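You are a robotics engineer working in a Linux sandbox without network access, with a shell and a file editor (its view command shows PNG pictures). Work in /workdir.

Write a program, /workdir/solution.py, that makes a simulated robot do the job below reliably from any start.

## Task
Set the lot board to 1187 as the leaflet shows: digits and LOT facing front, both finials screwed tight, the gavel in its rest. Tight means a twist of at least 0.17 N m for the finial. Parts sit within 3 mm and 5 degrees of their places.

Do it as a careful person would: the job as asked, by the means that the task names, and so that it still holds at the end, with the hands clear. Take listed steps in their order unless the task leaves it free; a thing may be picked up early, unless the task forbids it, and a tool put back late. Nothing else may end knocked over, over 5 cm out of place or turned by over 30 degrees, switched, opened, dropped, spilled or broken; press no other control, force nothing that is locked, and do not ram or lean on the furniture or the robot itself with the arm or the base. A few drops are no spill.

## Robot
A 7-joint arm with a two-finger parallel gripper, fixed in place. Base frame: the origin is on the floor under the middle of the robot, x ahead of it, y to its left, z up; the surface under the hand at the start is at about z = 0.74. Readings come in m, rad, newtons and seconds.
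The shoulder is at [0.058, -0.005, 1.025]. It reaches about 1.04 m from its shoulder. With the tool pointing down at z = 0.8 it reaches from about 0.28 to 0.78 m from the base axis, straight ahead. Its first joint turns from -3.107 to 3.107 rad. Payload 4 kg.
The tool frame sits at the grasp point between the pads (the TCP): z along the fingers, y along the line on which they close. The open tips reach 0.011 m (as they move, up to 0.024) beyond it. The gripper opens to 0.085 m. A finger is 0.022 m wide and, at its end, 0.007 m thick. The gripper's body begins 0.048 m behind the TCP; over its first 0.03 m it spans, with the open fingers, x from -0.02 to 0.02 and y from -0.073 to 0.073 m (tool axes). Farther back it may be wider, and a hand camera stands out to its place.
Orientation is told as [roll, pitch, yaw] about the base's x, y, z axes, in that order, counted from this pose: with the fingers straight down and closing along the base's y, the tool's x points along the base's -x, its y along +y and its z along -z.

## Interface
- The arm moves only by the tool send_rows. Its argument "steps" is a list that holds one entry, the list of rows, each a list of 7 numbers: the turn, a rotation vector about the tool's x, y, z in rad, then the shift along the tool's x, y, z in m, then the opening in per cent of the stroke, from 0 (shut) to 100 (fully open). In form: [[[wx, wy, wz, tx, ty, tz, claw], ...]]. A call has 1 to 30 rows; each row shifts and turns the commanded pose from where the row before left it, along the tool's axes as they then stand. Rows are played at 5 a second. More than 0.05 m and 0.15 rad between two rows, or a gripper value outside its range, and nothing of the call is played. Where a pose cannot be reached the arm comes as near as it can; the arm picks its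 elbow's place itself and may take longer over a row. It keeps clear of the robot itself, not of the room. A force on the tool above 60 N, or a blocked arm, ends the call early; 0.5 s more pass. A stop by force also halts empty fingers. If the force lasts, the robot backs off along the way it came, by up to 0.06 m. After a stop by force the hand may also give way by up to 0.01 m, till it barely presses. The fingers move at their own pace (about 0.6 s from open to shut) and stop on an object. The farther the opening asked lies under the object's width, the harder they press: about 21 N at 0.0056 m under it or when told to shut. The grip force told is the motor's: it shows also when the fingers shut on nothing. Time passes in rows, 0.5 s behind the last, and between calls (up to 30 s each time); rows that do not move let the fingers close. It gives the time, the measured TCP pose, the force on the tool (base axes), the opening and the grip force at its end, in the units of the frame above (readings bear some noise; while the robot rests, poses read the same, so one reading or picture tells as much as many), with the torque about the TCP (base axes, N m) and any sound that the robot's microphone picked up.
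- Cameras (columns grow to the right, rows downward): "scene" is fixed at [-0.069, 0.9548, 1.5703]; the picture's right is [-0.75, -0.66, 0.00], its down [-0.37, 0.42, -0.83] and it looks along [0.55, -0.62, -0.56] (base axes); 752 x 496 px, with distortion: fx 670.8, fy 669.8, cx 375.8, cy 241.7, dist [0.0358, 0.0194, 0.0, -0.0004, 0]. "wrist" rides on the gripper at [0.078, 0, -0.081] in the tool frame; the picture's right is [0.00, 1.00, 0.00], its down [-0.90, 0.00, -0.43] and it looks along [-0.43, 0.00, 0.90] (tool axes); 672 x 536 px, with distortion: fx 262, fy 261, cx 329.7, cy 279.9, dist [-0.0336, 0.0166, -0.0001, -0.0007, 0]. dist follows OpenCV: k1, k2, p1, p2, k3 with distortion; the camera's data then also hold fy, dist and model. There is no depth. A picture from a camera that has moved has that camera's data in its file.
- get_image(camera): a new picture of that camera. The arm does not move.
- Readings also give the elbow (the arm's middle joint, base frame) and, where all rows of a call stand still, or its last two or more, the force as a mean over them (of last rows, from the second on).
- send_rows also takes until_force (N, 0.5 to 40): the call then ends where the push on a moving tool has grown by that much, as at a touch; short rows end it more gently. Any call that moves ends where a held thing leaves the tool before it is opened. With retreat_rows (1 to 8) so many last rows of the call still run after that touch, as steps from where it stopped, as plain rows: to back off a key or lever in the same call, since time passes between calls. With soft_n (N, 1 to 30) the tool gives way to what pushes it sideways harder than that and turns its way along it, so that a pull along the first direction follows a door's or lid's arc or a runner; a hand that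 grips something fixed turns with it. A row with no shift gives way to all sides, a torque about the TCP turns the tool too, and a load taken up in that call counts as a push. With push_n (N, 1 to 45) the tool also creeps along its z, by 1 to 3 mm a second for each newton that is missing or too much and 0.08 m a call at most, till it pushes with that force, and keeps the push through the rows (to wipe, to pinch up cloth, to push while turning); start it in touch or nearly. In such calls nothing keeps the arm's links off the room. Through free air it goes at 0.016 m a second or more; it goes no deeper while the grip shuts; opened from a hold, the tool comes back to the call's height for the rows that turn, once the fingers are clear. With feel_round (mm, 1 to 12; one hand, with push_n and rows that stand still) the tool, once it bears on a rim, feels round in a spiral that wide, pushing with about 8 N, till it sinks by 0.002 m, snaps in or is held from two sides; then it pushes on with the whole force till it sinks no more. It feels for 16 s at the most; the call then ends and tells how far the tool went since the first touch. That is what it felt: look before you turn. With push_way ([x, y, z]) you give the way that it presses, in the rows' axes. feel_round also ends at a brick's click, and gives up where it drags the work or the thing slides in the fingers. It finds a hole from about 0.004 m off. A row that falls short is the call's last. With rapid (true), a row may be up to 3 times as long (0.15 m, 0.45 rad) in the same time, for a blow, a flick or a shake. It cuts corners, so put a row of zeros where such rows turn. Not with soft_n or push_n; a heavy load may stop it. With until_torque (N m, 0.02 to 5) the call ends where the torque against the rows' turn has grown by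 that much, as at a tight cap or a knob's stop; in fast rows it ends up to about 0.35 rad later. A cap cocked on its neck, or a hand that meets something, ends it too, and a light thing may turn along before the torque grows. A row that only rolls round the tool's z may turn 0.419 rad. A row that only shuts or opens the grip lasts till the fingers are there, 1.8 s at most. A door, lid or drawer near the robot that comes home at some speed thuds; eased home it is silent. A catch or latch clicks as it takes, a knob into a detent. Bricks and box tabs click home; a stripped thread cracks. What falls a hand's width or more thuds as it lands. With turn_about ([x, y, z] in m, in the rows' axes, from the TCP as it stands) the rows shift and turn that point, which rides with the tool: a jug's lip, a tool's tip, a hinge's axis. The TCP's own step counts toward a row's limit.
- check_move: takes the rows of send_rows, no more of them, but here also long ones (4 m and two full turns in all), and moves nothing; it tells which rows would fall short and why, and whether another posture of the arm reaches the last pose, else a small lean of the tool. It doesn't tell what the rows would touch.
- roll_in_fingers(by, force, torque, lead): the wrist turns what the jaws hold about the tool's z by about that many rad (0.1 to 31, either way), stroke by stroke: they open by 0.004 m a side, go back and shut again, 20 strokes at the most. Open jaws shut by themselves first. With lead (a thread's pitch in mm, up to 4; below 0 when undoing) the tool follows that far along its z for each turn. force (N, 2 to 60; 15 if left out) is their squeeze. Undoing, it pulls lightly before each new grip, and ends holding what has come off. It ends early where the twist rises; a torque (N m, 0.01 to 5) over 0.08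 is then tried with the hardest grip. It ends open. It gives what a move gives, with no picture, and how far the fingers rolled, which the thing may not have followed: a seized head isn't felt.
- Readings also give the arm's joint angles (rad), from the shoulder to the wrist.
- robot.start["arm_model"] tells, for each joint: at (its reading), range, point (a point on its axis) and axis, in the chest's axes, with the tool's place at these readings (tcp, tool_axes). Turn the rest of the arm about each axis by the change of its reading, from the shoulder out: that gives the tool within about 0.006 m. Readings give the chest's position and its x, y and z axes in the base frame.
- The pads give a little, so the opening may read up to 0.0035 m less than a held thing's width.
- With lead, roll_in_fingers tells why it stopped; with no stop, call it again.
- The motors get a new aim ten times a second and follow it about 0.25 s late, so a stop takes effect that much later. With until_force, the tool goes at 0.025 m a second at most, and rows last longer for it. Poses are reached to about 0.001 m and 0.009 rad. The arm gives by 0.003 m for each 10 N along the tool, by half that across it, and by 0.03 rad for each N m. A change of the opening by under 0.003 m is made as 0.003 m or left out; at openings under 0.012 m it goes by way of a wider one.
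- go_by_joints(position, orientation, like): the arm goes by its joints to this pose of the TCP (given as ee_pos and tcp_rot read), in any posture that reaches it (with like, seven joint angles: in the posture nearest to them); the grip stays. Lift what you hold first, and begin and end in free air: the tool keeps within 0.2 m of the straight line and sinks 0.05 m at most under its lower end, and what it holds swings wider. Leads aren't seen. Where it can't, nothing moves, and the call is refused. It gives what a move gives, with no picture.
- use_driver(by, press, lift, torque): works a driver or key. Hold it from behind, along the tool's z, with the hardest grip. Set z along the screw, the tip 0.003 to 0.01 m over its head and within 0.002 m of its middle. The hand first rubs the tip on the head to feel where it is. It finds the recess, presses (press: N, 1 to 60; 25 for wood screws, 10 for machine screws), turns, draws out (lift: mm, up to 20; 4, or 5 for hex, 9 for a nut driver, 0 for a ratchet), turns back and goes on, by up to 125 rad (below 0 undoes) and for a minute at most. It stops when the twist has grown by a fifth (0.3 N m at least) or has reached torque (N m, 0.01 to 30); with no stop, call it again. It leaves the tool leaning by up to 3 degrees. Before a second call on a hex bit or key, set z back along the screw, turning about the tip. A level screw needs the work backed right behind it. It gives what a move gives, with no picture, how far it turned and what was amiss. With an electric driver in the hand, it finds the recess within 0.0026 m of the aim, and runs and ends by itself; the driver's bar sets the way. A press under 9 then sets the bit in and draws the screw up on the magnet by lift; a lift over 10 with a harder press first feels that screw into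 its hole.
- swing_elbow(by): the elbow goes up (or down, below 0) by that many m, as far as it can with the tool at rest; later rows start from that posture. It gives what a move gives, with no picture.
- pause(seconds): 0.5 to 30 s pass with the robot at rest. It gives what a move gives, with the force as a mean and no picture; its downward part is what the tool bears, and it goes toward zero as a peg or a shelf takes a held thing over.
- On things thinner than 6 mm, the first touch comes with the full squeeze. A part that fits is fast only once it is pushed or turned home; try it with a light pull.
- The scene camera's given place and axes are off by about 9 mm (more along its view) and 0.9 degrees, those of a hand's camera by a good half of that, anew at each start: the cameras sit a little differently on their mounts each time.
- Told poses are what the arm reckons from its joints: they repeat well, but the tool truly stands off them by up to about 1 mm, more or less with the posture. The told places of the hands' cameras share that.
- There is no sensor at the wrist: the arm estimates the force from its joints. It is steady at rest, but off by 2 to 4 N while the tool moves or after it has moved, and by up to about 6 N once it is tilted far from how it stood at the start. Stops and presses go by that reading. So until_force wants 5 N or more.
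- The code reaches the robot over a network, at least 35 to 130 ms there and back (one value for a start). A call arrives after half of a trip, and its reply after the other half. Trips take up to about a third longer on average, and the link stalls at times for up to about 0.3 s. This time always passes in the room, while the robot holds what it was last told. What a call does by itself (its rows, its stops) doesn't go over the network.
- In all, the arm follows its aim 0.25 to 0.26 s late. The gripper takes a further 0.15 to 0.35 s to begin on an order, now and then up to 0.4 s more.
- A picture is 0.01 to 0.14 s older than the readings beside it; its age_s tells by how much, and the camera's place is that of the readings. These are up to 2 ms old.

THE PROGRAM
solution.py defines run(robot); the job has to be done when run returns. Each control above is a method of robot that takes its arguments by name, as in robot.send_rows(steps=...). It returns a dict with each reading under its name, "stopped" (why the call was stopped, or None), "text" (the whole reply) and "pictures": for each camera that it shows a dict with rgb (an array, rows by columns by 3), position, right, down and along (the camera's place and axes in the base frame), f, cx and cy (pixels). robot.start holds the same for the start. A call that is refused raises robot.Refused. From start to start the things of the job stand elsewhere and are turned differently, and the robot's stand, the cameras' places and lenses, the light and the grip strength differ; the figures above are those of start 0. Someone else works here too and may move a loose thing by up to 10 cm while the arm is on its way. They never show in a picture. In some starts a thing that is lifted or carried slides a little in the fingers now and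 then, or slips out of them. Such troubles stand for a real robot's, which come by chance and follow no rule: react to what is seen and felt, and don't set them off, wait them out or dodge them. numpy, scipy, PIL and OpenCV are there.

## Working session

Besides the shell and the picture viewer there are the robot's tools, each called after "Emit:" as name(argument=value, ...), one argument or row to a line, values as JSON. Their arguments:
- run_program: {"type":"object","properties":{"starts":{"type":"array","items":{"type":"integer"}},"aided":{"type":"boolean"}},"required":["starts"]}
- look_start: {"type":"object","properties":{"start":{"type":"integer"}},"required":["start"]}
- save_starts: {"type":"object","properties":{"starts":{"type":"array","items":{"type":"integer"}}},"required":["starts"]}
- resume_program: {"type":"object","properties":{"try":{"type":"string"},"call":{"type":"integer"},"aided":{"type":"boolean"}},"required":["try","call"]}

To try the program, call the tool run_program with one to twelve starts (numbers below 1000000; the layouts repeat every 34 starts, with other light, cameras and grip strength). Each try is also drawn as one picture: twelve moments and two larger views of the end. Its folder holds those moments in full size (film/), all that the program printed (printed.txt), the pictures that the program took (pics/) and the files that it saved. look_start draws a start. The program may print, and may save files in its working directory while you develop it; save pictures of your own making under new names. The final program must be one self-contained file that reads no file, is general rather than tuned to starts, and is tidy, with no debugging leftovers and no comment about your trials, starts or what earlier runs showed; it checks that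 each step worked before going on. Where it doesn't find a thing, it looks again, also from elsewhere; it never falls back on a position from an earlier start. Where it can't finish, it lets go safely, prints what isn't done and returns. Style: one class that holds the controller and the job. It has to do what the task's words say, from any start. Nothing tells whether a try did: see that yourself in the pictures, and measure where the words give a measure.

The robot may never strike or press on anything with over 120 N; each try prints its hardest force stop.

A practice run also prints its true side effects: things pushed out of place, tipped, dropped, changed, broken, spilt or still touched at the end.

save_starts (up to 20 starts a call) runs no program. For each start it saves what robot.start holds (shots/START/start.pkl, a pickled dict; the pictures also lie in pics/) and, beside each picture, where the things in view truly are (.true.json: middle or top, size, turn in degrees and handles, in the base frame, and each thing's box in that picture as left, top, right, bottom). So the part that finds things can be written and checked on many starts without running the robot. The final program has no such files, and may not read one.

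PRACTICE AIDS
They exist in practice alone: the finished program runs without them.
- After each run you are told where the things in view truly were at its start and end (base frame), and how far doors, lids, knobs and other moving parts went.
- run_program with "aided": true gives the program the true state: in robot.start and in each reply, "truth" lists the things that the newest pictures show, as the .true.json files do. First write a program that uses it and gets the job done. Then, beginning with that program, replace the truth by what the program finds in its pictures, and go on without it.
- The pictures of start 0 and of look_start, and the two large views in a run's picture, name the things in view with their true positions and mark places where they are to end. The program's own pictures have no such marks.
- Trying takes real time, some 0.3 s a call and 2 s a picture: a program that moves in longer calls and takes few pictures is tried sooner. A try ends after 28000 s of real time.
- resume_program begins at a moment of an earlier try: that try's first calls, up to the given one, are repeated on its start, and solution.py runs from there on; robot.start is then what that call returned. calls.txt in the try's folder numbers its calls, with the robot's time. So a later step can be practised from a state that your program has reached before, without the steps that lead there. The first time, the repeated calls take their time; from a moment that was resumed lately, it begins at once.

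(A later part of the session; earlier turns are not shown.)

```bash
cd /workdir; sed -n 1,330p src/e_job.py
```

```text
# The job.

TWIST = 0.25
THREAD = 0.006
PATIENCE = 9
HOME = np.array([0.48, 0.1, 1.09, -np.pi / 2, 0, 0])
HOME_JOINTS = [0.25, 0.3, 0, 1.4, 0, 1.45, 1.35]
SURVEYS = [
    [(0.43, 0.35), (0.43, 0.8), (0.6, 0.85), (0.6, 0.55), (0.6, 0.2), (0.6, -0.15), (0.6, -0.5), (0.43, -0.55), (0.43, -0.1)],
    [(0.43, 0.15), (0.43, 0.6), (0.55, 0.95), (0.61, 0.7), (0.61, 0.38), (0.61, 0.03), (0.61, -0.3), (0.55, -0.7), (0.43, -0.3)],
]
BOARD_SLACK = np.array([0.003, 0.003, 0.0007, 1e-5, 1e-5, 0.01])
SEAT_SLACK = np.array([0.0004, 0.0004, 0.006, 0.01, 0.01, 0.01])
GRIP_CHANGES = [  # The slack, and the slides and tilts to start from: first the likely, then the rare.
    (np.array([0.0005, 0.0003, 0.0008, 0.005, 0.005, 0.005]), (0, 0.003, 0.006, 0.009, 0.012, 0.016), (0,)),
    (np.array([0.003, 0.0003, 0.003, 0.005, 0.1, 0.02]), (0, 0.008), (0, 0.07, -0.07, 0.15, -0.15, 0.3, -0.3)),
]
CAMERA_SLACK = np.array([0.004, 0.004, 0.007, 0.008, 0.008, 0.008])
LAST_LOOK = 0.055
HOVER = 0.02


class Setback(Exception):
    """Something went otherwise than planned, so the job takes stock before it goes on."""


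def task(name, kind, seat, entry, engaged, play=4, digit=None):
    """One part's step: its seat on the board, the height over the seat at which it meets its
    guides, the height under which it may be let go, and how far off it may seem at the end (mm)."""
    return Record(name=name, kind=kind, digit=digit, seat=frame(np.array(seat) * MM), entry=entry * MM,
                  engaged=engaged * MM, play=play * MM, part=None, done=False, tried=[], rounds=0)


class LotBoardJob:
    """Moves the arm, keeps track of the things on the table and works through the leaflet."""

    def __init__(self, robot):
        self.robot = robot
        self.reading = robot.start
        self.stance = stance_of(self.tool())
        self.opening = 0.085
        self.mounts = []
        self.fault = np.eye(4)
        self.things = []
        self.last_seen = {}
        self.board = None
        self.held = None
        self.caution = 1.0
        self.steps = [task(f"tile {k + 1} of {NUMBER}", "tile", (ROW, y, 59), 40, 12, digit=digit)
                      for k, (y, digit) in enumerate(zip(SLOTS, NUMBER))]
        self.steps.append(task("header rail", "rail", (ROW, 0, 110), 41, 8))
        self.steps += [task(f"{side} finial", "finial", (ROW, y, 138), 5, 2.2)
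                       for side, y in zip(("left", "right"), STUDS)]
        self.steps.append(task("gavel", "gavel", (-28.2, 85, 41.4), 13, 11, play=2.3))

    # Moving.

    def tool(self):
        turn = Rotation.from_euler("xyz", self.reading["tcp_rot"]).as_rotvec()
        return frame(self.reading["ee_pos"], turn) @ DOWN

    def move(self, goal, step=0.04, turn=0.12, **stops):
        """Goes straight to a stance and tells whether it got there."""
        way = between(self.stance, goal, step, turn)
        poses = [pose_of(stance) for stance in way]
        rows = [[*map(float, turn_of(change)), *map(float, change[:3, 3]), self.opening / 0.085 * 100]
                for change in (inverse(a) @ b for a, b in zip(poses, poses[1:]))]
        for first in range(0, len(rows), 30):
            self.reading = self.robot.send_rows(steps=[rows[first:first + 30]], **stops)
            self.stance = way[min(first + 30, len(rows))]
            reached = stance_of(self.tool(), self.stance[3])
            off, twisted = length((reached - self.stance).reshape(2, 3))
            if self.reading["stopped"] or off > 0.002 or twisted > 0.015:
                self.stance = reached
            self.check_grip()
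            if self.reading["stopped"] or off > 0.008 or twisted > 0.06:
                return False
        return True

    def go(self, pose, **how):
        return self.move(stance_of(pose, self.stance[3]), **how)

    def set_fingers(self, opening):
        if opening != self.opening:
            self.opening = opening
            self.reading = self.robot.send_rows(steps=[[[0, 0, 0, 0, 0, 0, opening / 0.085 * 100]]])

    def check_grip(self):
        if self.held and self.reading["gripper_width"] < self.held.width - 0.004:
            self.held = None
            raise Setback("the part slipped out of the fingers")

    def go_home(self):
        """Brings the arm over the table in its usual posture, elbow up."""
        if self.stance[2] < 1.0:
            self.move(self.raised(self.stance, 0.24))
        self.reading = self.robot.go_by_joints(position=HOME[:3].tolist(), orientation=[0, 0, HOME[3]], like=HOME_JOINTS)
        self.stance = stance_of(self.tool())

    def mind_elbow(self):
        """The elbow wanders sideways as the arm works; this brings it up again."""
        tool = self.tool()
        sideways = np.cross(Z, tool[:3, 3] - WRIST * tool[:3, 2] - SHOULDER)
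        if abs((self.reading["elbow"] - SHOULDER) @ sideways) > 0.07 * length(sideways):
            self.reading = self.robot.swing_elbow(by=0.2)

    # Planning moves.

    def others(self, item=None):
        return [other for other in self.things if other is not item]

    def body(self, tool, opening=None):
        """Points on the hand and on what it holds, with the distance that each should keep."""
        points, margin = hand_skin(round(opening or self.reading["gripper_width"], 3))
        if self.held and opening is None:
            extra = carry(self.held.grip, part_skin(self.held.part.kind))
            points, margin = np.vstack([points, extra]), np.append(margin, np.full(len(extra), 0.004))
        return carry(tool, points), margin * self.caution

    def room(self, tool, opening=None, apart_from=None):
        """What the hand has to spare at a pose, beyond its margins."""
        points, margin = self.body(tool, opening)
        return (clearance(points, self.others(apart_from)) - margin).min()

    def raised(self, stance, height):
        """The stance lifted till all is this high over the table, and drawn in or out to stay in reach."""
        stance = stance.copy()
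        stance[2] += max(0, TABLE + height - self.body(pose_of(stance))[0][:, 2].min())
        for _ in range(30):
            arm = posture(pose_of(stance))
            stance[:2] *= 0.985 if arm.stretch > 0.722 else 1.02 if arm.lean < 0.18 else 1
        return stance

    def routes(self, goal):
        start = self.stance
        if length(goal[:2] - start[:2]) < 0.05 and length(goal[3:] - start[3:]) < 0.3:
            yield [goal]
        for height in (0.06, 0.09, 0.12, 0.15, 0.19, 0.24, 0.3):
            yield [self.raised(start, height), self.raised(goal, height), goal]
        for height in (0.19, 0.3):
            first, last = self.raised(start, height), self.raised(goal, height)
            front = [np.r_[0.47, stance[1] * 0.6, stance[2], stance[3], 0, 0] for stance in (first, last)]
            yield [first, *(self.raised(stance, height) for stance in front), last, goal]

    def travel(self, pose):
        """Takes the hand to a pose by a way that is in reach and clear of all known things."""
        self.mind_elbow()
        goal = stance_of(pose)
        ends = [(end[:2, 3], min(self.room(end), 0.004) - 0.002) for end in (pose_of(self.stance), pose)]

        def is_clear(stance):
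            tool = pose_of(stance)
            needed = min(0.012, *(spare + 0.12 * length(place - stance[:2]) for place, spare in ends))
            return in_reach(tool, -0.005) and self.room(tool) >= needed

        for route in self.routes(goal):
            legs = [leg for leg in zip([self.stance, *route], route) if abs(leg[0] - leg[1]).max() > 1e-4]
            if all(is_clear(stance) for leg in legs for stance in between(*leg, 0.015, 0.08)[1:]):
                if not all(self.move(end, step=0.03 if self.held else 0.04) for _, end in legs):
                    raise Setback("the arm was stopped on its way")
                return
        raise Setback("there is no clear way for the hand")

    # Looking.

    def look(self):
        picture = self.robot.get_image(camera="wrist")["pictures"]["wrist"]
        mount = inverse(self.tool()) @ camera_pose(picture)
        self.mounts.append([*mount[:3, 3], *turn_of(mount)])
        mount = frame(*np.median(self.mounts, 0).reshape(2, 3))
        return make_view(picture, mount, self.fault, self.reading["gripper_width"])

    def viewpoint(self, target, way, yaws, distances):
        """A pose from which the camera, lying that way from the target, has it in plain view."""
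        mount = frame(*np.median(self.mounts, 0).reshape(2, 3))
        outward = np.cross(target * (1, 1, 0), Z)[:2] / length(target[:2])
        for distance, lean, yaw in itertools.product(distances, (0, 0.3, 0.55), yaws):
            tool = pose_of(np.r_[0, 0, 0, yaw, lean * outward])
            tool[:3, 3] = target + distance * way - carry(tool, mount[:3, 3])
            across, down, _ = (seen := carry(inverse(tool @ mount), target)) / seen[2]
            if abs(across) < 0.75 and -0.75 < down < 0.02 and in_reach(tool, 0.004) and self.room(tool) > 0.012:
                return tool
        return None

    def look_around(self, part, count):
        """Pictures of a part from close by and from different sides, its front first."""
        target, views, used = part.pose[:3, 3], [], []
        front = np.arctan2(-part.pose[1, 0], -part.pose[0, 0]) if part.kind in ("tile", "rail") else np.pi
        for slope, bearing in itertools.product((0.55, 0.3, 0.1), front + np.array([0, 3.1, 1, -1, 2, -2])):
            way = direction(slope, bearing)
            line = target + np.outer(np.arange(0.03, 0.2, 0.004), way)
            if len(views) < count and all(way @ other < 0.94 for other in used) \
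                    and clearance(line, self.others(part)).min() > 0.008:
                tool = self.viewpoint(target, way, (-1.57, -0.9, -2.3), (0.2, 0.25, 0.31))
                if tool is not None:
                    self.travel(tool)
                    views.append(self.look())
                    used.append(way)
        return views

    def survey(self, round_):
        views = []
        for radius, bearing in SURVEYS[round_ % 2]:
            place = SHOULDER + radius * direction(QUARTER, bearing) + Z * 0.06
            self.travel(pose_of(np.r_[place, bearing - QUARTER * (1 + round_ % 3 / 2), 0, 0]))
            views.append(self.look())
        return views

    def calibrate(self, views):
        """Finds the camera's true place on the hand from pictures of the board."""
        middle = carry(self.board.pose, (0.01, 0, 0.04))
        self.fault = self.fault @ fit(self.board, views, [], ON_TABLE, 12, camera_slack=CAMERA_SLACK)
        self.things += search("leaflet", views, self.things)
        for yaw in (-0.45, -1.57, -2.6, -3.7, -4.7):
            way = np.array([-0.2 * np.cos(yaw) - 0.1, -0.2 * np.sin(yaw), 1])
            tool = self.viewpoint(middle, way / length(way), (yaw,), (0.27, 0.32))
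            if tool is not None:
                self.travel(tool)
                views.append(self.look())
        self.fault = self.fault @ fit(self.board, views, self.others(self.board), ON_TABLE, 5, camera_slack=CAMERA_SLACK)

    def refit_board(self, views, others):
        trust, pose = best_fit("board", [self.board.pose], views, others, BOARD_SLACK, 5)
        if trust < 0.3:
            raise Setback("the board is not where it was")
        self.place_board(pose)

    def place_board(self, pose):
        self.board.pose = pose
        for item in self.things:
            if item.seat is not None:
                item.pose = pose @ item.seat

    def forget(self, item):
        """Strikes a thing from the known ones, with the piece of holder that it stood in."""
        self.last_seen[item.kind] = item.pose
        self.things = [other for other in self.things if length(other.pose[:3, 3] - item.pose[:3, 3]) > 0.005]

    def take_stock(self, round_):
        """Surveys the table, forgets what is no longer there and searches for what is missing."""
        self.set_fingers(0.085)
        views = self.survey(round_)
        for item in [item for item in self.things if item.kind in STOCK and item.seat is None]:
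            trust, pose = best_fit(item.kind, [item.pose], views, self.others(item), ON_TABLE, 4)
            if trust < 0.35:
                self.forget(item)
            elif item is self.board:
                self.place_board(pose)
        if not any(item is self.board for item in self.things):
            found = search("board", views, [item for item in self.things if item.kind == "leaflet"])
            if not found:
                raise Setback("the board is not to be seen")
            first_time, self.board = self.board is None, found[0]
            self.things.append(self.board)
            self.place_board(self.board.pose)
            if first_time:
                self.calibrate(views)
        step = next(step for step in self.steps if not step.done)
        for kind in STOCK:
            hints = [self.board.pose @ step.seat] if kind == step.kind else []
            hints += [self.last_seen.pop(kind)] if kind in self.last_seen else []
            found = search(kind, views, self.things, hints)
            self.things += found
            for item in found:
                self.read(item, views)

    def read(self, part, views):
        if part.kind == "tile":
            read_tile(part, views, self.others(part))
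        elif part.kind == "rail":
            read_rail(part, views, self.others(part))

    def study(self, part):
        """Makes sure from close by how a part lies and which way it faces."""
        views, others, poses = self.look_around(part, 2), self.others(part), [part.pose]
        if part.kind == "finial" and part.pose[2, 3] < TABLE + 0.04:
            floor = 0.024 * (part.pose[2, 3] > TABLE + 0.025)
            centre = carry(part.pose, Z * 0.005) * (1, 1, 0)
            poses += [frame(centre) @ resting("finial", 0 * X, floor)]
            poses += [frame(centre, Z * k * np.pi / 4) @ resting("finial", QUARTER * X, floor) @ frame(-Z * 0.005)
                      for k in range(8)]
        trust, pose = best_fit(part.kind, poses, views, others, ON_TABLE, 8)
        free_trust, free_pose = best_fit(part.kind, [pose, shifted(pose, -Z * 0.008)], views, others, ANY_WAY, 8)
        if free_trust > trust + 0.06:
            trust, pose = free_trust, free_pose
        if trust < 0.35:
            self.forget(part)
            raise Setback(f"the {part.kind} is not where it was")
        part.pose, part.views = pose, views
        self.read(part, views)

    def fits(self, part, step):
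        """Whether a part is known to be right for a step, and which way it faces."""
        return part.digit == step.digit and (part.kind != "rail" or part.clarity > 0.2)

    def choose(self, step):
        """The part for a step, seen afresh. That may be one that has fallen on its face."""
        seat = (self.board.pose @ step.seat)[:3, 3]
        loose = [item for item in self.things if item.kind == step.kind and item.seat is None]
        loose.sort(key=lambda item: (item.digit != step.digit, item.clarity * (item.digit != step.digit),
                                     length(item.pose[:3, 3] - seat) > 0.02, length(item.pose[:2, 3])))
        for part in loose:
            self.study(part)
            if self.fits(part, step) or part.digit is None and not holder_under(part.kind, part.pose):
                return part
        raise Setback(f"the {step.name} is not to be seen")

    def is_home(self, part, step):
        """Whether a part sits in a step's seat; a finial need only be on its stud."""
        for pose in likenesses(part.kind, part.pose):
            off = inverse(self.board.pose @ step.seat) @ pose
            if part.kind == "finial":
                return length(off[:2, 3]) < 0.005 and off[2, 3] < 0.005
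            if length(off[:3, 3]) < step.play and length(turn_of(off)) < 0.06:
                return True
        return False

    # Planning grasps.

    def can_work(self, tool, width, gap, part):
        """Whether the hand can come to a pose, close there, and leave again."""
        return all(in_reach(pose, 0.003) for pose in (tool, backed(tool, LAST_LOOK), shifted(tool, Z * 0.04))) \
            and all(self.room(pose, opening, part) >= 0 for pose, opening in (
                (tool, width), (tool, width + gap), (backed(tool, 0.025), width + gap),
                (backed(tool, LAST_LOOK), width + gap), (shifted(tool, Z * 0.03), width)))

    def free_spots(self, part):
        """Places on the table in front of the robot, the roomiest first."""
```

```bash
cd /workdir; sed -n 331,620p src/e_job.py; cat dev/tail.py
```

```text
        spots = np.array(list(itertools.product(np.arange(0.38, 0.56, 0.03), np.arange(-0.3, 0.36, 0.04))))
        taken = np.vstack([carry(item.pose, part_skin(item.kind)[::7])[:, :2] for item in self.others(part)])
        space = np.array([length(taken - spot).min() for spot in spots])
        return spots[np.argsort(0.15 * length(spots - (0.46, 0)) - space.clip(None, 0.13))]

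    def find_rest(self, part, turn, grip, width):
        """A pose at which the part, turned like this and held by this grip, can be put down."""
        rest = resting(part.kind, turn)
        if (rest @ grip)[2, 2] > -0.5:
            return None
        options = [(0.3 * rank, frame((*spot, 0), Z * k * np.pi / 6) @ rest)
                   for rank, spot in enumerate(self.free_spots(part)[:12:2]) for k in range(12)]
        for _, pose in sorted(options, key=lambda option: option[0] + awkwardness(option[1] @ grip)):
            shadow = carry(pose, part_skin(part.kind)) * (1, 1, 0) + Z * (TABLE + 0.022)
            if self.can_work(pose @ grip, width, 0.01, part) and clearance(shadow, self.others(part)).min() > 0.02:
                return pose
        return None

    def holds(self, part, pose, gaps, tried=(), lever=0.07):
        """The ways to take the part at this pose within lever of its middle, each with the gap
        to leave between it and the open fingers; the easiest and least tried first."""
        options = [(way, like) for way in GRASPS[part.kind] for like in likenesses(part.kind, pose)
                   if (like @ way.tool)[2, 2] < -0.45 and abs(way.tool[1, 3]) < lever]
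        options.sort(key=lambda option: option[0].cost + awkwardness(option[1] @ option[0].tool)
                     + 0.4 * sum(way is option[0] for way in tried))
        return (Record(way=way, pose=like, gap=gap, seat=None, rest=None) for gap in gaps for way, like in options
                if self.can_work(like @ way.tool, way.width, gap, part))

    def plan_to_seat(self, part, step, gaps):
        """A way to take the part by which it can be put into its seat."""
        seats = [seat for seat in self.holds(part, self.board.pose @ step.seat, [0.01])
                 if (seat.pose @ seat.way.tool)[2, 2] < -0.82
                 and in_reach(shifted(seat.pose @ seat.way.tool, Z * (step.entry + 0.004 + HOVER)))]
        for plan in self.holds(part, part.pose, gaps, step.tried):
            for seat in seats:
                if seat.way is plan.way and self.fits(part, step):
                    plan.seat = inverse(self.board.pose) @ seat.pose
                    return plan
        return None

    def plan_to_rest(self, part, step, gaps, lever=0.07):
        """A way to take the part and a place on the table where it can then be taken better."""
        plans = list(self.holds(part, part.pose, gaps, step.tried, lever))
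        upright, halfway = STAGES[part.kind]
        for turns in (*zip(upright), halfway, [None]):
            for plan, turn in itertools.product(plans, turns):
                turn = attitude(plan.pose) if turn is None else turn
                plan.rest = self.find_rest(part, turn, plan.way.tool, plan.way.width)
                if plan.rest is not None:
                    return plan
        return None

    def plan(self, part, step):
        """Wide margins round the hand come before narrow ones, unless they have been tried. Last
        comes a grasp far from the part's middle, in which it sags."""
        wide, narrow = (0.018, 0.01), (0.01, 0.007)
        detours = [(1.0, self.plan_to_rest, [wide]), (0.5, self.plan_to_seat, [narrow])]
        for self.caution, planner, how in [(1.0, self.plan_to_seat, [wide]), *detours[::-1 if step.tried else 1],
                                           (0.5, self.plan_to_rest, [narrow]), (0.5, self.plan_to_rest, [narrow, 1])]:
            plan = planner(part, step, *how)
            if plan:
                return plan
        raise Setback(f"there is no way to take the {step.name}")

    # Handling parts.

    def pick(self, part, plan):
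        way, part.pose = plan.way, plan.pose
        self.set_fingers(way.width + plan.gap)
        self.travel(backed(part.pose @ way.tool, LAST_LOOK))
        view, others = self.look(), self.others(part)
        trust, pose = best_fit(part.kind, [part.pose], [view], others, ON_TABLE * 0.3, 10)
        if trust < 0.35 or length(pose[:3, 3] - part.pose[:3, 3]) > 0.006:
            self.forget(part)
            raise Setback(f"the {part.kind} has moved")
        part.pose = best_fit(part.kind, [part.pose], [view, *part.views], others, ON_TABLE * 0.3, 3)[1]
        tool = part.pose @ way.tool
        self.go(backed(tool, 0.035))
        if not self.go(tool, step=0.004, until_force=9):
            self.go(backed(tool, LAST_LOOK), step=0.01)
            raise Setback(f"the fingers met something beside the {part.kind}")
        self.set_fingers(0)
        self.things = self.others(part)
        if abs(self.reading["gripper_width"] - way.width) > 0.004:
            self.let_go(way.width + plan.gap)
            raise Setback(f"the fingers missed the {part.kind}")
        self.held = Record(part=part, width=way.width, grip=inverse(way.tool), taken=inverse(self.tool()) @ part.pose)
        if not self.go(shifted(tool, Z * 0.04), step=0.005, until_force=20):
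            self.go(tool, step=0.005, until_force=30)
            self.let_go(way.width + plan.gap)
            raise Setback(f"the {part.kind} is stuck")

    def measure_grip(self, view):
        """Finds how the part sits in the fingers: it may have slid or swung since it was taken."""
        tool, part = view.hand.pose, self.held.part
        across = np.cross(tool[:3, 1], Z) / length(np.cross(tool[:3, 1], Z))
        axes, results = np.column_stack([across, tool[:3, 1], np.cross(across, tool[:3, 1])]), []
        for slack, slides, tilts in GRIP_CHANGES:
            for slide, tilt in itertools.product(slides, tilts):
                trial = thing(part.kind, shifted(tool @ frame(turn=Y * tilt) @ self.held.taken, -Z * slide))
                fit(trial, [view], self.things, slack, 8, axes)
                results.append((belief(trial, [view], self.things) - 6 * slide - 40 * slack[0], trial.pose))
            trust, pose = max(results, key=lambda result: result[0])
            if trust > 0.45:
                break
        if trust < 0.2:
            raise Setback(f"the {part.kind} can't be made out in the fingers")
        part.pose, self.held.grip = pose, inverse(tool) @ pose

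    def let_go(self, opening):
        """Opens the fingers and draws them back along their length."""
        self.held = None
        self.set_fingers(opening)
        self.go(backed(pose_of(self.stance), LAST_LOOK), step=0.01)

    def put_down(self, rest):
        part, width = self.held.part, self.held.width
        self.travel(shifted(rest, Z * 0.035) @ inverse(self.held.grip))
        try:
            self.measure_grip(self.look())
        except Setback as setback:
            print(f"Putting it down by touch: {setback}.")
        tool = rest @ inverse(self.held.grip)
        self.go(shifted(tool, Z * 0.012), step=0.01, until_force=9)
        self.go(shifted(tool, -Z * 0.0005), step=0.0015, until_force=6)
        self.let_go(width + 0.012)
        part.pose = rest
        self.things.append(part)

    def line_up(self, step, seat):
        """Brings the held part right over its seat, a little above its guides."""
        part = self.held.part
        for _ in range(3):
            view = self.look()
            self.measure_grip(view)
            self.refit_board([view], [part, *self.others(self.board)])
            aim = shifted(self.board.pose @ seat, Z * (step.entry + 0.004)) @ inverse(self.held.grip)
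            if self.room(aim, self.held.width) < -0.004:
                raise Setback(f"the {step.name} sits askew in the fingers")
            if length(turn_of(inverse(aim) @ view.hand.pose)) < 0.04:
                break
            self.go(shifted(aim, Z * HOVER), step=0.008, turn=0.05, until_force=9)
        for height in (0.004, 0):
            error = stance_of(shifted(aim, Z * height), self.stance[3]) - stance_of(self.tool(), self.stance[3])
            self.move(self.stance + error, step=0.006, turn=0.05, until_force=9)

    def feel_in(self):
        """Lets the held part, which bears on a rim, feel round for the way in."""
        self.reading = self.robot.send_rows(steps=[[[0] * 7] * 3], push_n=7, feel_round=3,
                                            push_way=(-self.tool()[2, :3]).tolist())
        self.stance = stance_of(self.tool(), self.stance[3])
        self.check_grip()

    def insert(self, step, seat):
        """Lowers the held part into its seat and lets it go."""
        def is_in():
            return (self.tool() @ self.held.grip)[2, 3] - (self.board.pose @ seat)[2, 3] < step.engaged

        self.travel(shifted(self.board.pose @ seat, Z * (step.entry + 0.004 + HOVER)) @ inverse(self.held.grip))
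        for _ in range(3):
            self.line_up(step, seat)
            top = self.stance[2] + HOVER
            down = self.stance - np.r_[Z * (step.entry + 0.004), 0, 0, 0]
            if not (self.move(down, step=0.001 if step.entry < 0.02 else 0.002, until_force=8) and is_in()):
                self.feel_in()
            if is_in():
                return self.let_go(self.held.width + 0.012)
            self.move(np.r_[self.stance[:2], top, self.stance[3:]], step=0.005)
        raise Setback(f"the {step.name} won't go in")

    def inspect(self, step, part, seat):
        """Looks at a part that should be in its seat, and from more sides if it seems not to be."""
        views = [self.look()]
        self.things.append(part)
        part.pose = self.board.pose @ seat
        self.refit_board(views, self.others(self.board))
        slack = ANY_WAY / 2 if part.kind == "gavel" else SEAT_SLACK
        for more in (0, 2) if part.kind != "gavel" else (2,):
            views += self.look_around(part, more)
            starts = [shifted(self.board.pose @ seat, Z * step.entry * share) for share in (0, 0.25, 0.5)]
            trust, part.pose = best_fit(part.kind, starts, views, self.others(part), slack, 6)
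            if trust > 0.3 and self.is_home(part, step):
                return
        self.forget(part)
        raise Setback(f"the {step.name} is not in its seat")

    def tighten(self, step):
        """Screws a finial down from where it rests on its stud."""
        part, way = step.part, GRASPS["finial"][0]
        self.set_fingers(way.width + 0.012)
        tool = self.board.pose @ step.seat @ way.tool
        self.travel(backed(tool, 0.035))
        if not self.go(tool, step=0.004, until_force=9):
            self.go(backed(tool, LAST_LOOK), step=0.01)
            raise Setback(f"the fingers met something beside the {step.name}")
        tight = self.screw()
        self.let_go(way.width + 0.016)
        self.travel(backed(tool, LAST_LOOK))
        self.things, step.part, part.seat = self.others(part), None, None
        self.inspect(step, part, shifted(step.seat, -Z * THREAD))
        if not tight or part.pose[2, 3] > (self.board.pose @ step.seat)[2, 3] - THREAD / 2:
            raise Setback(f"the {step.name} is not tight")
        step.part, part.seat = part, shifted(step.seat, -Z * THREAD)

    def screw(self):
        """Turns what is between the fingers till it takes the full twist; tells whether it did."""
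        for _ in range(5):
            self.reading = self.robot.roll_in_fingers(by=20, lead=1.0, torque=TWIST)
            self.stance, self.opening = stance_of(self.tool()), self.reading["gripper_width"]
            if "torque asked for" in self.reading["text"]:
                return True
        return False

    def bring(self, step):
        """Gets a step's part into its seat, by way of the table if it must be taken anew."""
        for _ in range(5):
            part = self.choose(step)
            if self.fits(part, step) and self.is_home(part, step):
                return part
            plan = self.plan(part, step)
            step.tried.append(plan.way)
            self.pick(part, plan)
            if plan.seat is not None:
                self.insert(step, plan.seat)
                self.inspect(step, part, plan.seat)
                return part
            self.put_down(plan.rest)
        raise Setback(f"the {step.name} can't be taken the right way")

    def carry_out(self, step):
        if step.part is None:
            step.part = self.bring(step)
            step.part.seat = step.seat
        if step.kind == "finial":
            self.tighten(step)
        self.place_board(self.board.pose)
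        step.done = True

    def free_hand(self):
        """Puts down what the hand still holds: upright if it can, else as it hangs, and if there
        is no way to a free place, on what is right under it."""
        if self.held:
            part, grip = self.held.part, inverse(self.held.grip)
            for turn in (*STAGES[part.kind][0], attitude(self.tool() @ self.held.grip)):
                rest = self.find_rest(part, turn, grip, self.held.width)
                if rest is not None and (self.attempt(self.put_down, rest) or not self.held):
                    return
            self.move(self.stance - np.r_[Z * 0.4, 0, 0, 0], step=0.005, until_force=6)
            self.let_go(self.held.width + 0.012)

    def attempt(self, action, *arguments):
        """Runs an action and tells whether it went through."""
        try:
            action(*arguments)
        except (Setback, self.robot.Refused) as setback:
            print(f"Setback: {setback}.")
            return False
        return True

    def work(self, round_):
        self.free_hand()
        if round_ % 3 == 0:
            self.go_home()
        self.take_stock(round_)
        for step in self.steps:
            if not step.done:
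                self.carry_out(step)
                print(f"Done: {step.name}.")

    def run(self):
        for round_ in itertools.count():
            step = next((step for step in self.steps if not step.done), None)
            if step is None or step.rounds >= PATIENCE:
                break
            step.rounds += 1
            self.attempt(self.work, round_)
        self.attempt(self.free_hand)
        self.attempt(self.go_home)
        for step in self.steps:
            if not step.done:
                print(f"Not done: {step.name}.")


def run(robot):
    LotBoardJob(robot).run()


import pickle as _pk, time as _tm, traceback as _tb, sys as _sys
np.set_printoptions(precision=2, suppress=True, linewidth=200)
_LOG = open("log.txt", "w", buffering=1)
def _log(*a): print(*a, file=_LOG)
def _six(T): return np.r_[T[:3, 3] * 1000, np.degrees(turn_of(T))].round(1)
class _Rec:
    def __init__(s, robot):
        s.r = robot; s.start = robot.start; s.Refused = robot.Refused; s.n = 0; s.truth = None
        s.f = open("replies.pkl", "wb"); _pk.dump({k: v for k, v in robot.start.items() if k != "truth"}, s.f)
    def __getattr__(s, name):
        def call(**k):
            try: r = getattr(s.r, name)(**k)
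            except s.Refused as e:
                _log("REFUSED", name, e); _pk.dump((name, str(e)), s.f); raise
            s.n += 1
            d = dict(r)
            if name == "get_image":
                d["pictures"] = {c: dict(p, rgb=cv2.imencode(".png", p["rgb"])[1]) for c, p in r["pictures"].items()}
                s.truth = r.get("truth")
            _pk.dump((name, d), s.f); s.f.flush()
            known = ('time', 'ee_pos', 'tcp_rot', 'ft_force', 'moment', 'gripper_width', 'finger_force', 'joint', 'elbow', 'chest', 'truth', 'mean f', 'taken', 'pictures')
            x = ' | '.join(l for l in r['text'].split('\n') if not l.startswith(known))
            if name != "get_image" and (x or name != "send_rows"): _log("   #%d" % s.n, name, x[:260], r.get("ft_force"), r.get("moment"), r.get("gripper_width"))
            r = dict(r); r.pop("truth", None)
            return r
        return call
_best_fit = best_fit
_ROBOT = None
def _err(kind, p):
    T = [u for u in (_ROBOT.truth or []) if kind in u["name"] and "holder" not in u["name"]]
    if not T or kind == "leaflet": return ""
    c = carry(p, {"finial": (0, 0, .009), "gavel": (0, -.0905, 0), "board": (0, 0, .068)}.get(kind, (0, 0, 0)))
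    u = min(T, key=lambda u: length(c - u["centre"])); return "ERR %s yaw %s tilt %s" % (((c - u["centre"]) * 1000).round(1), u["yaw"], u["tilt"])
def best_fit(kind, poses, views, others, slack, reach):
    t, p = _best_fit(kind, poses, views, others, slack, reach)
    who = _sys._getframe(1).f_code.co_name
    if who not in ("search", "take_stock") and (who != "measure_grip" or t > 0.4):
        tr = _err(kind, p)
        _log("      fit #%d %s %s %.2f" % (_ROBOT.n, who, kind, t), _six(p), "d", _six(inverse(poses[0]) @ p), tr)
    return t, p
def _wrap(name, show):
    f = getattr(LotBoardJob, name)
    def g(self, *a, **k):
        try: r = f(self, *a, **k)
        except Setback as e:
            if not getattr(e, "seen", 0): _log("SETBACK #%d in" % _ROBOT.n, name, e); e.seen = 1
            raise
        show(self, r, *a, **k); return r
    setattr(LotBoardJob, name, g)
def _move(s, r, goal, **k):
    if "until_force" in k or not r: _log("      move #%d" % _ROBOT.n, r, (goal[:3] * 1000).round(1), "err", ((stance_of(s.tool(), goal[3]) - goal) * 1000).round(1), s.reading["ft_force"], s.reading["gripper_width"])
_wrap("move", _move)
_wrap("take_stock", lambda s, r, *a: [_log("  stock #%d" % _ROBOT.n, t.kind, t.digit, round(t.clarity, 2), _six(t.pose)) for t in s.things if t.kind != "holder" and t.seat is None])
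_wrap("calibrate", lambda s, r, v: _log("calibrated", len(v), _six(s.fault), _six(s.board.pose)))
_wrap("study", lambda s, r, p: _log("  studied #%d" % _ROBOT.n, p.kind, p.digit, round(p.clarity, 2), _six(p.pose)))
_wrap("plan", lambda s, r, p, st: _log("  plan", st.name, "grasp", (r.way.tool[:3, 3] * 1000).round(0), r.way.tool[:3, 2], "gap", r.gap, "at", stance_of(r.pose @ r.way.tool), "to", "seat" if r.rest is None else "rest", stance_of((s.board.pose @ r.seat if r.rest is None else r.rest) @ r.way.tool)))
_wrap("pick", lambda s, r, *a: _log("  picked #%d" % _ROBOT.n, s.reading["gripper_width"], s.reading["finger_force"]))
_wrap("carry_out", lambda s, r, st: _log("DONE #%d" % _ROBOT.n, st.name, "t", s.reading["time"], "real", round(_tm.time() - _T0)))
_wrap("measure_grip", lambda s, r, v: _log("      grip #%d %.2f" % (_ROBOT.n, belief(s.held.part, [v], s.things)), _six(s.held.part.pose), "d", _six(inverse(s.held.taken) @ s.held.grip), _err(s.held.part.kind, s.held.part.pose)))
for _n in ("travel", "choose", "insert", "inspect", "tighten", "put_down", "refit_board", "free_hand", "bring", "work"): _wrap(_n, lambda *a, **k: None)
_T0 = _tm.time()
def run(robot):
    global _ROBOT
    _ROBOT = _Rec(robot)
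    try: LotBoardJob(_ROBOT).run()
    except Exception:
        _log(_tb.format_exc()); print(_tb.format_exc()[-300:])
```

```bash
cd /workdir; cat src/b_vision.py src/c_search.py
```

```text
# Pictures.

def ramp(values, zero, one):
    return np.clip((values - zero) / (one - zero), 0, 1)


def project(view, points):
    """Pixels and depths of points given in the base frame."""
    seen = carry(inverse(view.camera), points)
    depth = np.maximum(seen[..., 2:], 1e-3)
    return seen[..., :2] / depth * view.focus + view.centre, depth[..., 0]


def rays(view, pixels):
    """The directions through pixels, scaled to a depth of 1."""
    flat = (pixels - view.centre) / view.focus
    return np.concatenate([flat, np.ones_like(flat[..., :1])], -1) @ view.camera[:3, :3].T


def sample(image, pixels):
    """The image's values at an array of pixels that has two leading axes."""
    return cv2.remap(image, pixels.astype(np.float32), None, cv2.INTER_LINEAR,
                     borderMode=cv2.BORDER_REPLICATE)


def within(view, pixels, border):
    return ((pixels >= border) & (pixels < np.array(view.rgb.shape[1::-1]) - border)).all(-1)


def pixel_grid(view, step):
    rows, columns = view.rgb.shape[:2]
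    return np.stack(np.meshgrid(np.arange(0., columns, step), np.arange(0., rows, step)), -1)


def cast(view, things, pixels):
    """What the models put at pixels: depth, tint, and the index of the thing."""
    ways = rays(view, pixels.reshape(-1, 2))
    depth, tint, owner = np.full(len(ways), np.inf), np.full(len(ways), NOTHING), np.full(len(ways), -1)
    square = (ways ** 2).sum(1)
    for index, item in enumerate([*things, view.hand]):
        eye = carry(inverse(item.pose), view.camera[:3, 3])
        local = ways @ item.pose[:3, :3]
        for part in item.solids:
            offset = part.middle - eye
            near = np.flatnonzero(offset @ offset - (local @ offset) ** 2 / square < part.half @ part.half)
            if not len(near):
                continue
            slope = local[near] @ part.planes[:, :3].T + 1e-12
            cross = -(part.planes[:, :3] @ eye + part.planes[:, 3]) / slope
            enter = np.where(slope < 0, cross, 0).max(1)
            leave = np.where(slope > 0, cross, np.inf).min(1)
            hit = (enter < leave) & (enter < depth[near])
            depth[near[hit]], tint[near[hit]], owner[near[hit]] = enter[hit], part.tint, index
    return [values.reshape(pixels.shape[:-1]) for values in (depth, tint, owner)]


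def tint_maps(view):
    """How well each pixel fits each tint, judged against the colour of the mat."""
    logs = np.log(cv2.GaussianBlur(view.rgb, (0, 0), 0.6) + 4)
    colour = np.stack([logs[..., 0] - logs[..., 1], logs[..., 1] - logs[..., 2], logs[..., 1]], -1)
    ways = rays(view, pixel_grid(view, 4))
    eye = view.camera[:3, 3]
    spots = eye + ways * (TABLE - eye[2]) / np.minimum(ways[..., 2:], -1e-3)
    seen = colour[::4, ::4][(abs(spots[..., 0] - 0.6) < 0.33) & (abs(spots[..., 1]) < 0.52)]
    seen = seen[(seen[:, 0] < 0.36) & (seen[:, 1] > 0.1) & (seen[:, 2] > np.log(60))]
    mat = np.median(seen, 0) if len(seen) > 100 else (0.12, 0.3, 5)
    red, yellow, light = np.moveaxis(colour - mat, -1, 0).astype(np.float32)
    maps = {
        RED: ramp(red - 0.5 * np.maximum(yellow, 0), 0.1, 0.25) * ramp(yellow, 0.6, 0.35),
        WHITE: ramp(-yellow - red, 0.08, 0.2) * ramp(light, -1.1, -0.7),
        BRASS: ramp(yellow, 0.25, 0.5) * ramp(yellow - red, -0.05, 0.15),
        WOOD: ramp(yellow + 1.5 * red, 0.17, 0.35) * ramp(yellow - red, -0.15, 0),
        DARK: ramp(light, -0.7, -1.2),
    }
    return [(255 * maps[tint]).astype(np.uint8) for tint in sorted(maps)]


def make_view(picture, mount, fault, opening):
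    """A picture freed of distortion, with its camera. mount is the camera's told place on
    the tool, fault the step from there to its true place."""
    lens = np.array([[picture["f"], 0, picture["cx"]], [0, picture["fy"], picture["cy"]], [0, 0, 1]])
    maps = cv2.initUndistortRectifyMap(lens, np.array(picture["dist"], float), None, lens,
                                       picture["rgb"].shape[1::-1], cv2.CV_32FC1)
    told = camera_pose(picture)
    view = Record(rgb=cv2.remap(picture["rgb"].astype(np.float32), *maps, cv2.INTER_CUBIC,
                                borderMode=cv2.BORDER_REPLICATE).clip(0, 255),
                  focus=np.diag(lens)[:2], centre=lens[:2, 2], camera=told @ fault,
                  hand=Record(pose=told @ inverse(mount), solids=hand_model(round(opening, 3))[:7]))
    view.tints = tint_maps(view)
    return view


def camera_pose(picture):
    axes = np.array([picture["right"], picture["down"], picture["along"]]).T
    return frame(picture["position"], Rotation.from_matrix(axes).as_rotvec())


# Fitting outlines.

def outline(view, item, others):
    """Points on the edges of a thing that should show in a view, with their outward
    normals in the picture and the tint inside them (NOTHING at a crease)."""
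    eye = carry(inverse(item.pose), view.camera[:3, 3])
    found = []
    for part in item.solids:
        facing = (part.planes[:, :3] @ eye + part.planes[:, 3] > 0)[part.faces].sum(1)
        chosen = (facing == 1) | ((facing == 2) & part.sharp)
        ends, crease = part.ends[chosen], facing[chosen] == 2
        pixels, depth = project(view, carry(item.pose, ends))
        run = pixels[:, 1] - pixels[:, 0]
        spans = np.where(depth.min(1) > 0.01, length(run), 0).clip(0, 900)
        count = np.round(np.minimum(spans / 2.5, 2.5 * np.sqrt(spans)) + 0.2).astype(int)
        edge = np.repeat(np.arange(len(ends)), count)
        share = (np.arange(len(edge)) - (np.cumsum(count) - count)[edge] + 0.5) / count[edge]
        normal = run[edge, ::-1] * (1, -1) / length(run[edge])[:, None]
        inner = project(view, carry(item.pose, part.points.mean(0)))[0]
        normal *= np.sign(((pixels[edge, 0] - inner) * normal).sum(1) + 1e-9)[:, None]
        points = ends[edge, 0] + share[:, None] * (ends[edge, 1] - ends[edge, 0])
        found.append((points, normal, np.full(len(edge), part.tint), crease[edge]))
    points, normal, tint, crease = map(np.concatenate, zip(*found))
    pixels, depth = project(view, carry(item.pose, points))
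    beside = pixels[:, None] + normal[:, None] * np.array([-0.7, 1.5, 3])[:, None]
    depths, tints, owner = cast(view, [item, *others], beside)
    shows = (owner[:, 0] == 0) & (tints[:, 0] == tint) & (depths[:, 0] > depth - 0.012)
    contrast = (tints[:, 1] != tint) & (depths[:, 1] > depth - 0.008) | crease
    keep = shows & contrast & (tints[:, 1:] != HAND).all(1) & within(view, pixels, 8)
    return points[keep], normal[keep], np.where(crease, NOTHING, tint)[keep]


def find_edges(view, pixels, normal, tint, reach):
    """For each outline point the offset along its normal to the likeliest edge, and how
    clear that edge is, from 0 to 1."""
    steps = np.arange(-reach - 3, reach + 3.1, 0.5)
    line = pixels[:, None] + normal[:, None] * steps[:, None]
    along = (normal[:, ::-1] * (1, -1))[:, None]
    colours = sum(sample(view.rgb, line + k * along) for k in (-1, 0, 1)) / 3
    slope = length(colours[:, 2:] - colours[:, :-2])[:, 4:-4]
    fits = np.zeros(line.shape[:2])
    for kind in set(tint) - {NOTHING}:
        fits[tint == kind] = sample(view.tints[kind], line[tint == kind]) / 255
    drop = (fits[:, :-12] + fits[:, 2:-10] - fits[:, 10:-2] - fits[:, 12:]) / 2
    drop[tint == NOTHING] = 0.3
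    before, peak, after = slope[:, :-2], slope[:, 1:-1], slope[:, 2:]
    clear = (peak >= before) * (peak > after) * peak ** 2 / (peak ** 2 + 100) * ramp(drop, -0.25, 0.6)
    best = (clear * peak ** 0.3 * np.exp(-0.7 * (steps[6:-6] / reach) ** 2)).argmax(1)
    before, peak, after, clear = (a[np.arange(len(best)), best] for a in (before, peak, after, clear))
    return steps[6:-6][best] + 0.25 * (after - before) / np.maximum(2 * peak - before - after, 1e-6), clear


def fit(item, views, others, slack, reach=8, axes=np.eye(3), camera_slack=None):
    """Moves a thing till its outline lies on the edges in the views. slack tells how far it
    may plausibly shift along and turn about the axes. With camera_slack the camera's place on
    the tool is fitted too; that correction is returned."""
    slack = np.concatenate([slack, np.full(6, 1e-9) if camera_slack is None else camera_slack])
    start, cameras, twist = item.pose, [view.camera for view in views], np.zeros(12)
    for span in [reach] * 2 + [r for r in (12, 8, 5, 3) if r < reach] + [2, 2]:
        marks = []
        for view in views:
            points, normal, tint = outline(view, item, others)
            if len(points):
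                pixels = project(view, carry(item.pose, points))[0]
                offset, clear = find_edges(view, pixels, normal, tint, span)
                marks.append((view, points, normal, (pixels * normal).sum(1) + offset, clear))
        for tolerance in np.array([1, 0.6, 0.35, 0.2]) * span:
            matrix, vector = np.diag(slack ** -2.), -twist / slack ** 2
            for view, points, normal, target, clear in marks:
                world = carry(item.pose, points)
                seen = carry(inverse(view.camera), world)
                miss = (project(view, world)[0] * normal).sum(1) - target
                pull = normal * view.focus / seen[:, 2:]
                pull = np.column_stack([pull, -(pull * seen[:, :2]).sum(1) / seen[:, 2]])
                force = pull @ view.camera[:3, :3].T
                rows = np.hstack([force @ axes, np.cross(world - item.pose[:3, 3], force) @ axes,
                                  -pull, -np.cross(seen, pull)])
                weight = clear / (1 + (miss / tolerance) ** 2) ** 2 / (1 + 0.5 * tolerance ** 2)
                matrix += rows.T @ (rows * weight[:, None])
                vector -= rows.T @ (miss * weight)
            twist += slack * np.linalg.solve(matrix * np.outer(slack, slack), vector * slack)
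            item.pose = (frame(start[:3, 3] + axes @ twist[:3], axes @ twist[3:6])
                         @ shifted(start, -start[:3, 3]))
            if camera_slack is not None:
                for view, camera in zip(views, cameras):
                    view.camera = camera @ frame(twist[6:9], twist[9:])
    return frame(twist[6:9], twist[9:])


def belief(item, views, others):
    """How well the views bear out a thing's colour and all sides of its outline, from 0 to 1."""
    sides, inside = [[], [], [], []], [np.zeros(2)]
    for view in views:
        points, normal, tint = outline(view, item, others)
        if len(points):
            pixels = project(view, carry(item.pose, points))[0]
            offset, clear = find_edges(view, pixels, normal, tint, 2)
            side = np.round(np.arctan2(normal[:, 1], normal[:, 0]) / np.pi * 2).astype(int) % 4
            for k, marks in enumerate(sides):
                marks.extend((clear * ramp(abs(offset), 2.2, 1.2))[side == k])
            spots = np.stack(np.meshgrid(*np.linspace(pixels.min(0), pixels.max(0), 16).T), -1)
            _, tints, owner = cast(view, [item, *others], spots)
            inside += [sample(view.tints[kind], spots)[(owner == 0) & (tints == kind)] / 255
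                       for kind in set(tint) - {NOTHING}]
    shares = [np.mean(marks) + 0.02 for marks in sides if len(marks) >= 4]
    if len(shares) < 2:
        return 0.0
    return np.exp(np.log(shares).mean()) * ramp(np.concatenate(inside).mean(), 0.05, 0.5)


# Searching for things.

QUARTER = np.pi / 2
ON_TABLE = np.array([0.01, 0.01, 1e-5, 1e-5, 1e-5, 0.3])
ANY_WAY = np.array([0.005, 0.005, 0.004, 0.15, 0.15, 0.2])
FLIPS = [frame(turn=np.pi * axis) for axis in (0 * X, Z, X, Y)]
TABLE_TOP = np.array([(0.2, -0.6), (1.03, 0.66)])
CELL = 0.002
CELLS = np.stack(np.meshgrid(np.arange(0.24, 0.93, CELL), np.arange(-0.53, 0.64, CELL)), -1)

# For each kind: how many there are, their tint, and the ways in which they rest. Each way has
# a pose, two heights (mm) that cut through the part, and the number of headings to try.
STOCK = {
    "board": (1, RED, [(resting("board", 0 * X), (12, 22), 72)]),
    "leaflet": (1, WHITE, [(resting("leaflet", 0 * X), (2, 8), 36)]),
    "tile": (6, WHITE, [(resting("tile", 0 * X, 0.008), (68, 75), 36),
                        (resting("tile", 0 * X), (60, 67), 36),
                        (resting("tile", 0 * X, 0.024), (84, 91), 36),
                        (resting("tile", QUARTER * X), (36, 43), 36),
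                        (resting("tile", QUARTER * Y), (3, 9), 24),
                        (resting("tile", QUARTER * Y, 0.024), (27, 33), 24)]),
    "rail": (1, RED, [(resting("rail", 0 * X), (12, 28), 90), (resting("rail", QUARTER * Y), (10, 24), 90)]),
    "gavel": (1, WOOD, [(resting("gavel", 0.055 * X), (11, 15), 90)]),
    "finial": (2, BRASS, [(resting("finial", 0 * X), (6, 12), 1),
                          (resting("finial", QUARTER * X), (10, 14), 12),
                          (resting("finial", 0 * X, 0.024), (30, 36), 1),
                          (resting("finial", QUARTER * X, 0.024), (34, 38), 12)]),
}


def at_height(flat, height):
    return np.dstack([flat, np.full(flat.shape[:2], height)])


def tint_charter(views, things, tint):
    """A function that charts how far the views agree that there is this tint at some cells and
    a height. What the known things hide or explain doesn't count."""
    layers = []
    for view in views:
        pixels = pixel_grid(view, 4)
        depth, tints, _ = cast(view, things, pixels)
        tops = np.where(tints == NOTHING, 0, view.camera[2, 3] + depth * rays(view, pixels)[..., 2])
        tops = cv2.dilate(np.where(tints == tint, 2, tops).astype(np.float32), np.ones((3, 3)))
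        layers.append((view, tops, cv2.morphologyEx(view.tints[tint], cv2.MORPH_CLOSE, np.ones((5, 5)))))

    def chart(cells, height):
        total, count = 0, 0.5
        for view, tops, filled in layers:
            pixels = project(view, at_height(cells, height))[0]
            weight = (sample(tops, pixels / 4) < height + 0.004) & within(view, pixels, 2)
            total, count = total + weight * sample(filled, pixels).astype(np.float32) / 255, count + weight
        return ((total / count) ** 2).astype(np.float32)

    return chart


def stencil(kind, pose, heights):
    """A filter that answers to the cross-section of a thing that stands at this pose."""
    span = max(length(part.points).max() for part in MODELS[kind]) + 0.015
    steps = np.arange(-round(span / CELL), round(span / CELL) + 1) * CELL
    flat = np.stack(np.meshgrid(steps, steps), -1)
    cuts = [carry(inverse(pose), at_height(flat, height)) for height in heights]
    outside = np.max([depth_in(MODELS[kind], cut) for cut in cuts], 0)
    inner, ring = outside < 0, (outside > 0.003) & (outside < 0.011)
    if kind == "leaflet":
        inner, ring = inner & (cuts[0][..., 0] < 0.025), ring & (cuts[0][..., 0] < 0.015)
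    return (inner / inner.sum() - 1.5 * ring / ring.sum()).astype(np.float32)


def resting_guesses(kind, chart):
    """Poses at which a thing of this kind might rest in one of its usual ways, each with a score."""
    count, _, rests = STOCK[kind]
    for pose, heights, headings in rests:
        heights = TABLE + np.array(heights) * MM
        section = np.min([chart(CELLS, height) for height in heights], 0)
        kernel = stencil(kind, pose, heights)
        best, heading = np.zeros_like(section), np.zeros_like(section)
        for angle in np.arange(headings) * 2 * np.pi / headings:
            spin = cv2.getRotationMatrix2D((len(kernel) // 2,) * 2, -np.degrees(angle), 1)
            score = cv2.filter2D(section, -1, cv2.warpAffine(kernel, spin, kernel.shape), borderType=cv2.BORDER_REPLICATE)
            extent = carry(frame(turn=Z * angle) @ pose, part_skin(kind))[:, :2]
            score *= ((CELLS + extent.min(0) > TABLE_TOP[0]) & (CELLS + extent.max(0) < TABLE_TOP[1])).all(-1)
            heading[score > best] = angle
            best = np.maximum(best, score)
        for _ in range(count + 2):
            peak = np.unravel_index(best.argmax(), best.shape)
            if best[peak] < 0.1:
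                break
            yield best[peak], frame((*CELLS[peak], 0), Z * heading[peak]) @ pose
            best[length(CELLS - CELLS[peak]) < 0.025] = 0


def tumbled_guesses(kind, chart):
    """Poses, however turned, at which a fallen part would fill a lump of its tint."""
    random, step = np.random.default_rng(0), 2 * CELL
    corner = np.array([*CELLS[0, 0], TABLE - step / 2])
    volume = np.dstack([chart(CELLS[::2, ::2], corner[2] + k * step) for k in range(40)]).swapaxes(0, 1)
    lumps = ndimage.uniform_filter(volume, 3) - ndimage.uniform_filter(volume, 17, mode="nearest")
    volume[..., 0] = -0.2
    low, high = bounds(kind)
    cloud = random.uniform(low - 0.01, high + 0.01, (4000, 3))
    outside = depth_in(MODELS[kind], cloud)
    inner, shell = cloud[outside < -0.001][:80], cloud[abs(outside - 0.007) < 0.002][:80]
    levers = np.sqrt(inner.var(0).sum() - inner.var(0))

    def filling(turns, places, points):
        cells = (turns.as_matrix() @ points.T + (places - corner)[..., None]) / step
        return ndimage.map_coordinates(volume, cells.swapaxes(0, 1), order=1, mode="nearest")

    for _ in range(5):
        peak = np.array(np.unravel_index(lumps.argmax(), lumps.shape))
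        lumps[tuple(slice(max(k - 7, 0), k + 8) for k in peak)] = 0
        turns = Rotation.random(4000, random_state=random)
        places = corner + peak * step - turns.apply(random.choice(inner, len(turns)))
        for spread in np.geomspace(0.005, 0.0005, 16):
            scores = filling(turns, places, inner).mean(1) - 0.5 * filling(turns, places, shell).clip(0).mean(1)
            parents = np.argsort(-scores)[:60].repeat(10)
            noise = random.normal(0, spread, (2, len(parents), 3)) * (np.arange(len(parents)) % 10 > 0)[:, None]
            turns, places = turns[parents] * Rotation.from_rotvec(noise[0] / levers), places[parents] + noise[1]
        if scores.max() > 0.15:
            for sunk in (0, 0.008, 0.016):
                yield scores.max(), frame(places[0] - Z * sunk, turns[0].as_rotvec())


def upturned(pose):
    """Of a tile just the face that is turned up; the others take on the colour of the mat."""
    axis = abs(pose[2, :3]).argmax()
    corners, side = MODELS["tile"][0].points / MM, np.sign(pose[2, axis])
    corners[:, axis] = side * np.maximum(side * corners[:, axis], corners[:, axis].max() - 0.3)
    return Record(pose=pose, solids=[solid(corners, WHITE)])


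def best_fit(kind, poses, views, others, slack, reach):
    """Fits a thing from each of the poses; gives the best belief and its pose."""
    results = []
    for pose in poses:
        if kind == "tile":
            face = upturned(pose)
            fit(face, views, others, np.minimum(slack, (1, 1, 1, 0.03, 0.03, 1)), reach)
            pose = face.pose
        trial = thing(kind, pose)
        fit(trial, views, others, slack, reach)
        trust = belief(trial, views, others)
        if kind == "tile":
            trust = (trust + 2 * belief(upturned(trial.pose), views, others)) / 3
        elif kind == "gavel":
            trust **= 0.65  # Its wood stands out little from its own shadow.
        results.append((trust, trial.pose))
    return max(results, key=lambda result: result[0])


def overlaps(item, other):
    middles = carry(inverse(other.pose) @ item.pose, [part.middle for part in item.solids])
    return (depth_in(other.solids, middles).min() < -0.003
            or item.kind == other.kind and length(item.pose[:3, 3] - other.pose[:3, 3]) < 0.022)


def holder_under(kind, pose):
    """The piece of holder that goes with a tile at this pose, as a list."""
    return [thing("holder", pose)] * int(kind == "tile" and abs(pose[2, 3] - TABLE - 0.043) < 0.002)


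def search(kind, views, things, hints=()):
    """The things of a kind that the views show and that are not yet among the known ones.
    hints are poses that are worth a try."""
    count, tint, _ = STOCK[kind]
    found, ranked = [], []
    missing = count - sum(item.kind == kind for item in things)
    passes = [(resting_guesses, ON_TABLE, 0, 0.75), (tumbled_guesses, ANY_WAY, 0.06, 0.45)]
    for guesses, slack, doubt, needed in passes if kind in GRASPS else [(resting_guesses, ON_TABLE, 0, 0.45)]:
        if missing <= 0:
            break
        known = things + found
        for score, pose in [*guesses(kind, tint_charter(views, known, tint)), *((0.3, hint) for hint in hints)]:
            poses = [pose, pose @ FLIPS[1]] if kind == "board" else [pose]
            trust, pose = best_fit(kind, poses, views, known + holder_under(kind, pose), slack, 8)
            ranked.append((trust + 0.3 * score - doubt, thing(kind, pose)))
        for trust, item in sorted(ranked, key=lambda entry: -entry[0]):
            if trust > needed and missing > 0 and not any(overlaps(item, other) for other in things + found):
                found += [item, *holder_under(kind, item.pose)]
                missing -= 1
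    return found


def face_pixels(view, item, others, pose, x, ys, zs):
    """A grid on the front face of a thing at this pose: its pixels, which of them show, and
    how squarely and closely the view sees it."""
    y, z = np.meshgrid(ys, zs)
    pixels = project(view, carry(pose, np.dstack([np.full(y.shape, x), y, z]) * MM))[0]
    eye = carry(inverse(pose), view.camera[:3, 3]) - X * x * MM
    shows = within(view, pixels, 2) & (cast(view, [item, *others], pixels)[2] == 0)
    return pixels, shows, max(-eye[0], 0) / length(eye) ** 3 * (shows.mean() > 0.5)


def read_tile(tile, views, others):
    """Names a tile by its digit, and turns its frame so that the digit is upright in front."""
    readings = []
    for flip in FLIPS:
        scores, total = dict.fromkeys(DIGITS, 0.0), 1.0
        for view in views:
            pixels, shows, weight = face_pixels(view, tile, others, tile.pose @ flip, -5,
                                                15 - 3 * np.arange(11), 19.5 - 3 * np.arange(13))
            if weight > 0:
                seen = cv2.GaussianBlur(sample(view.rgb, pixels).mean(-1), (0, 0), 0.5)[shows]
                seen, total = seen - seen.mean(), total + weight
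                for digit, glyph in DIGITS.items():
                    glyph = cv2.GaussianBlur(glyph, (0, 0), 0.6)[shows]
                    glyph = glyph - glyph.mean()
                    scores[digit] += weight * seen @ glyph / length(glyph) / np.hypot(length(seen), 60)
        upright = (tile.pose @ flip)[2, 2]
        readings += [(score / total + 0.05 * upright, digit, flip) for digit, score in scores.items()]
    tile.clarity, digit, flip = max(readings, key=lambda reading: reading[0])
    tile.digit = digit if tile.clarity > 0.45 else None
    if tile.digit:
        tile.pose = tile.pose @ flip


def read_rail(rail, views, others):
    """Turns the rail's frame so that the brass plate is in front."""
    shares = []
    for flip in FLIPS[:2]:
        brass, total = 0.5, 1.0
        for view in views:
            pixels, shows, weight = face_pixels(view, rail, others, rail.pose @ flip, -13,
                                                np.linspace(-46, 46, 24), np.linspace(-8, 8, 5))
            if weight > 0:
                brass += weight * (1 - sample(view.tints[RED], pixels)[shows].mean() / 255)
                total += weight
        shares.append(brass / total)
    rail.clarity = abs(shares[0] - shares[1])
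    rail.pose = rail.pose @ FLIPS[np.argmax(shares)]
```

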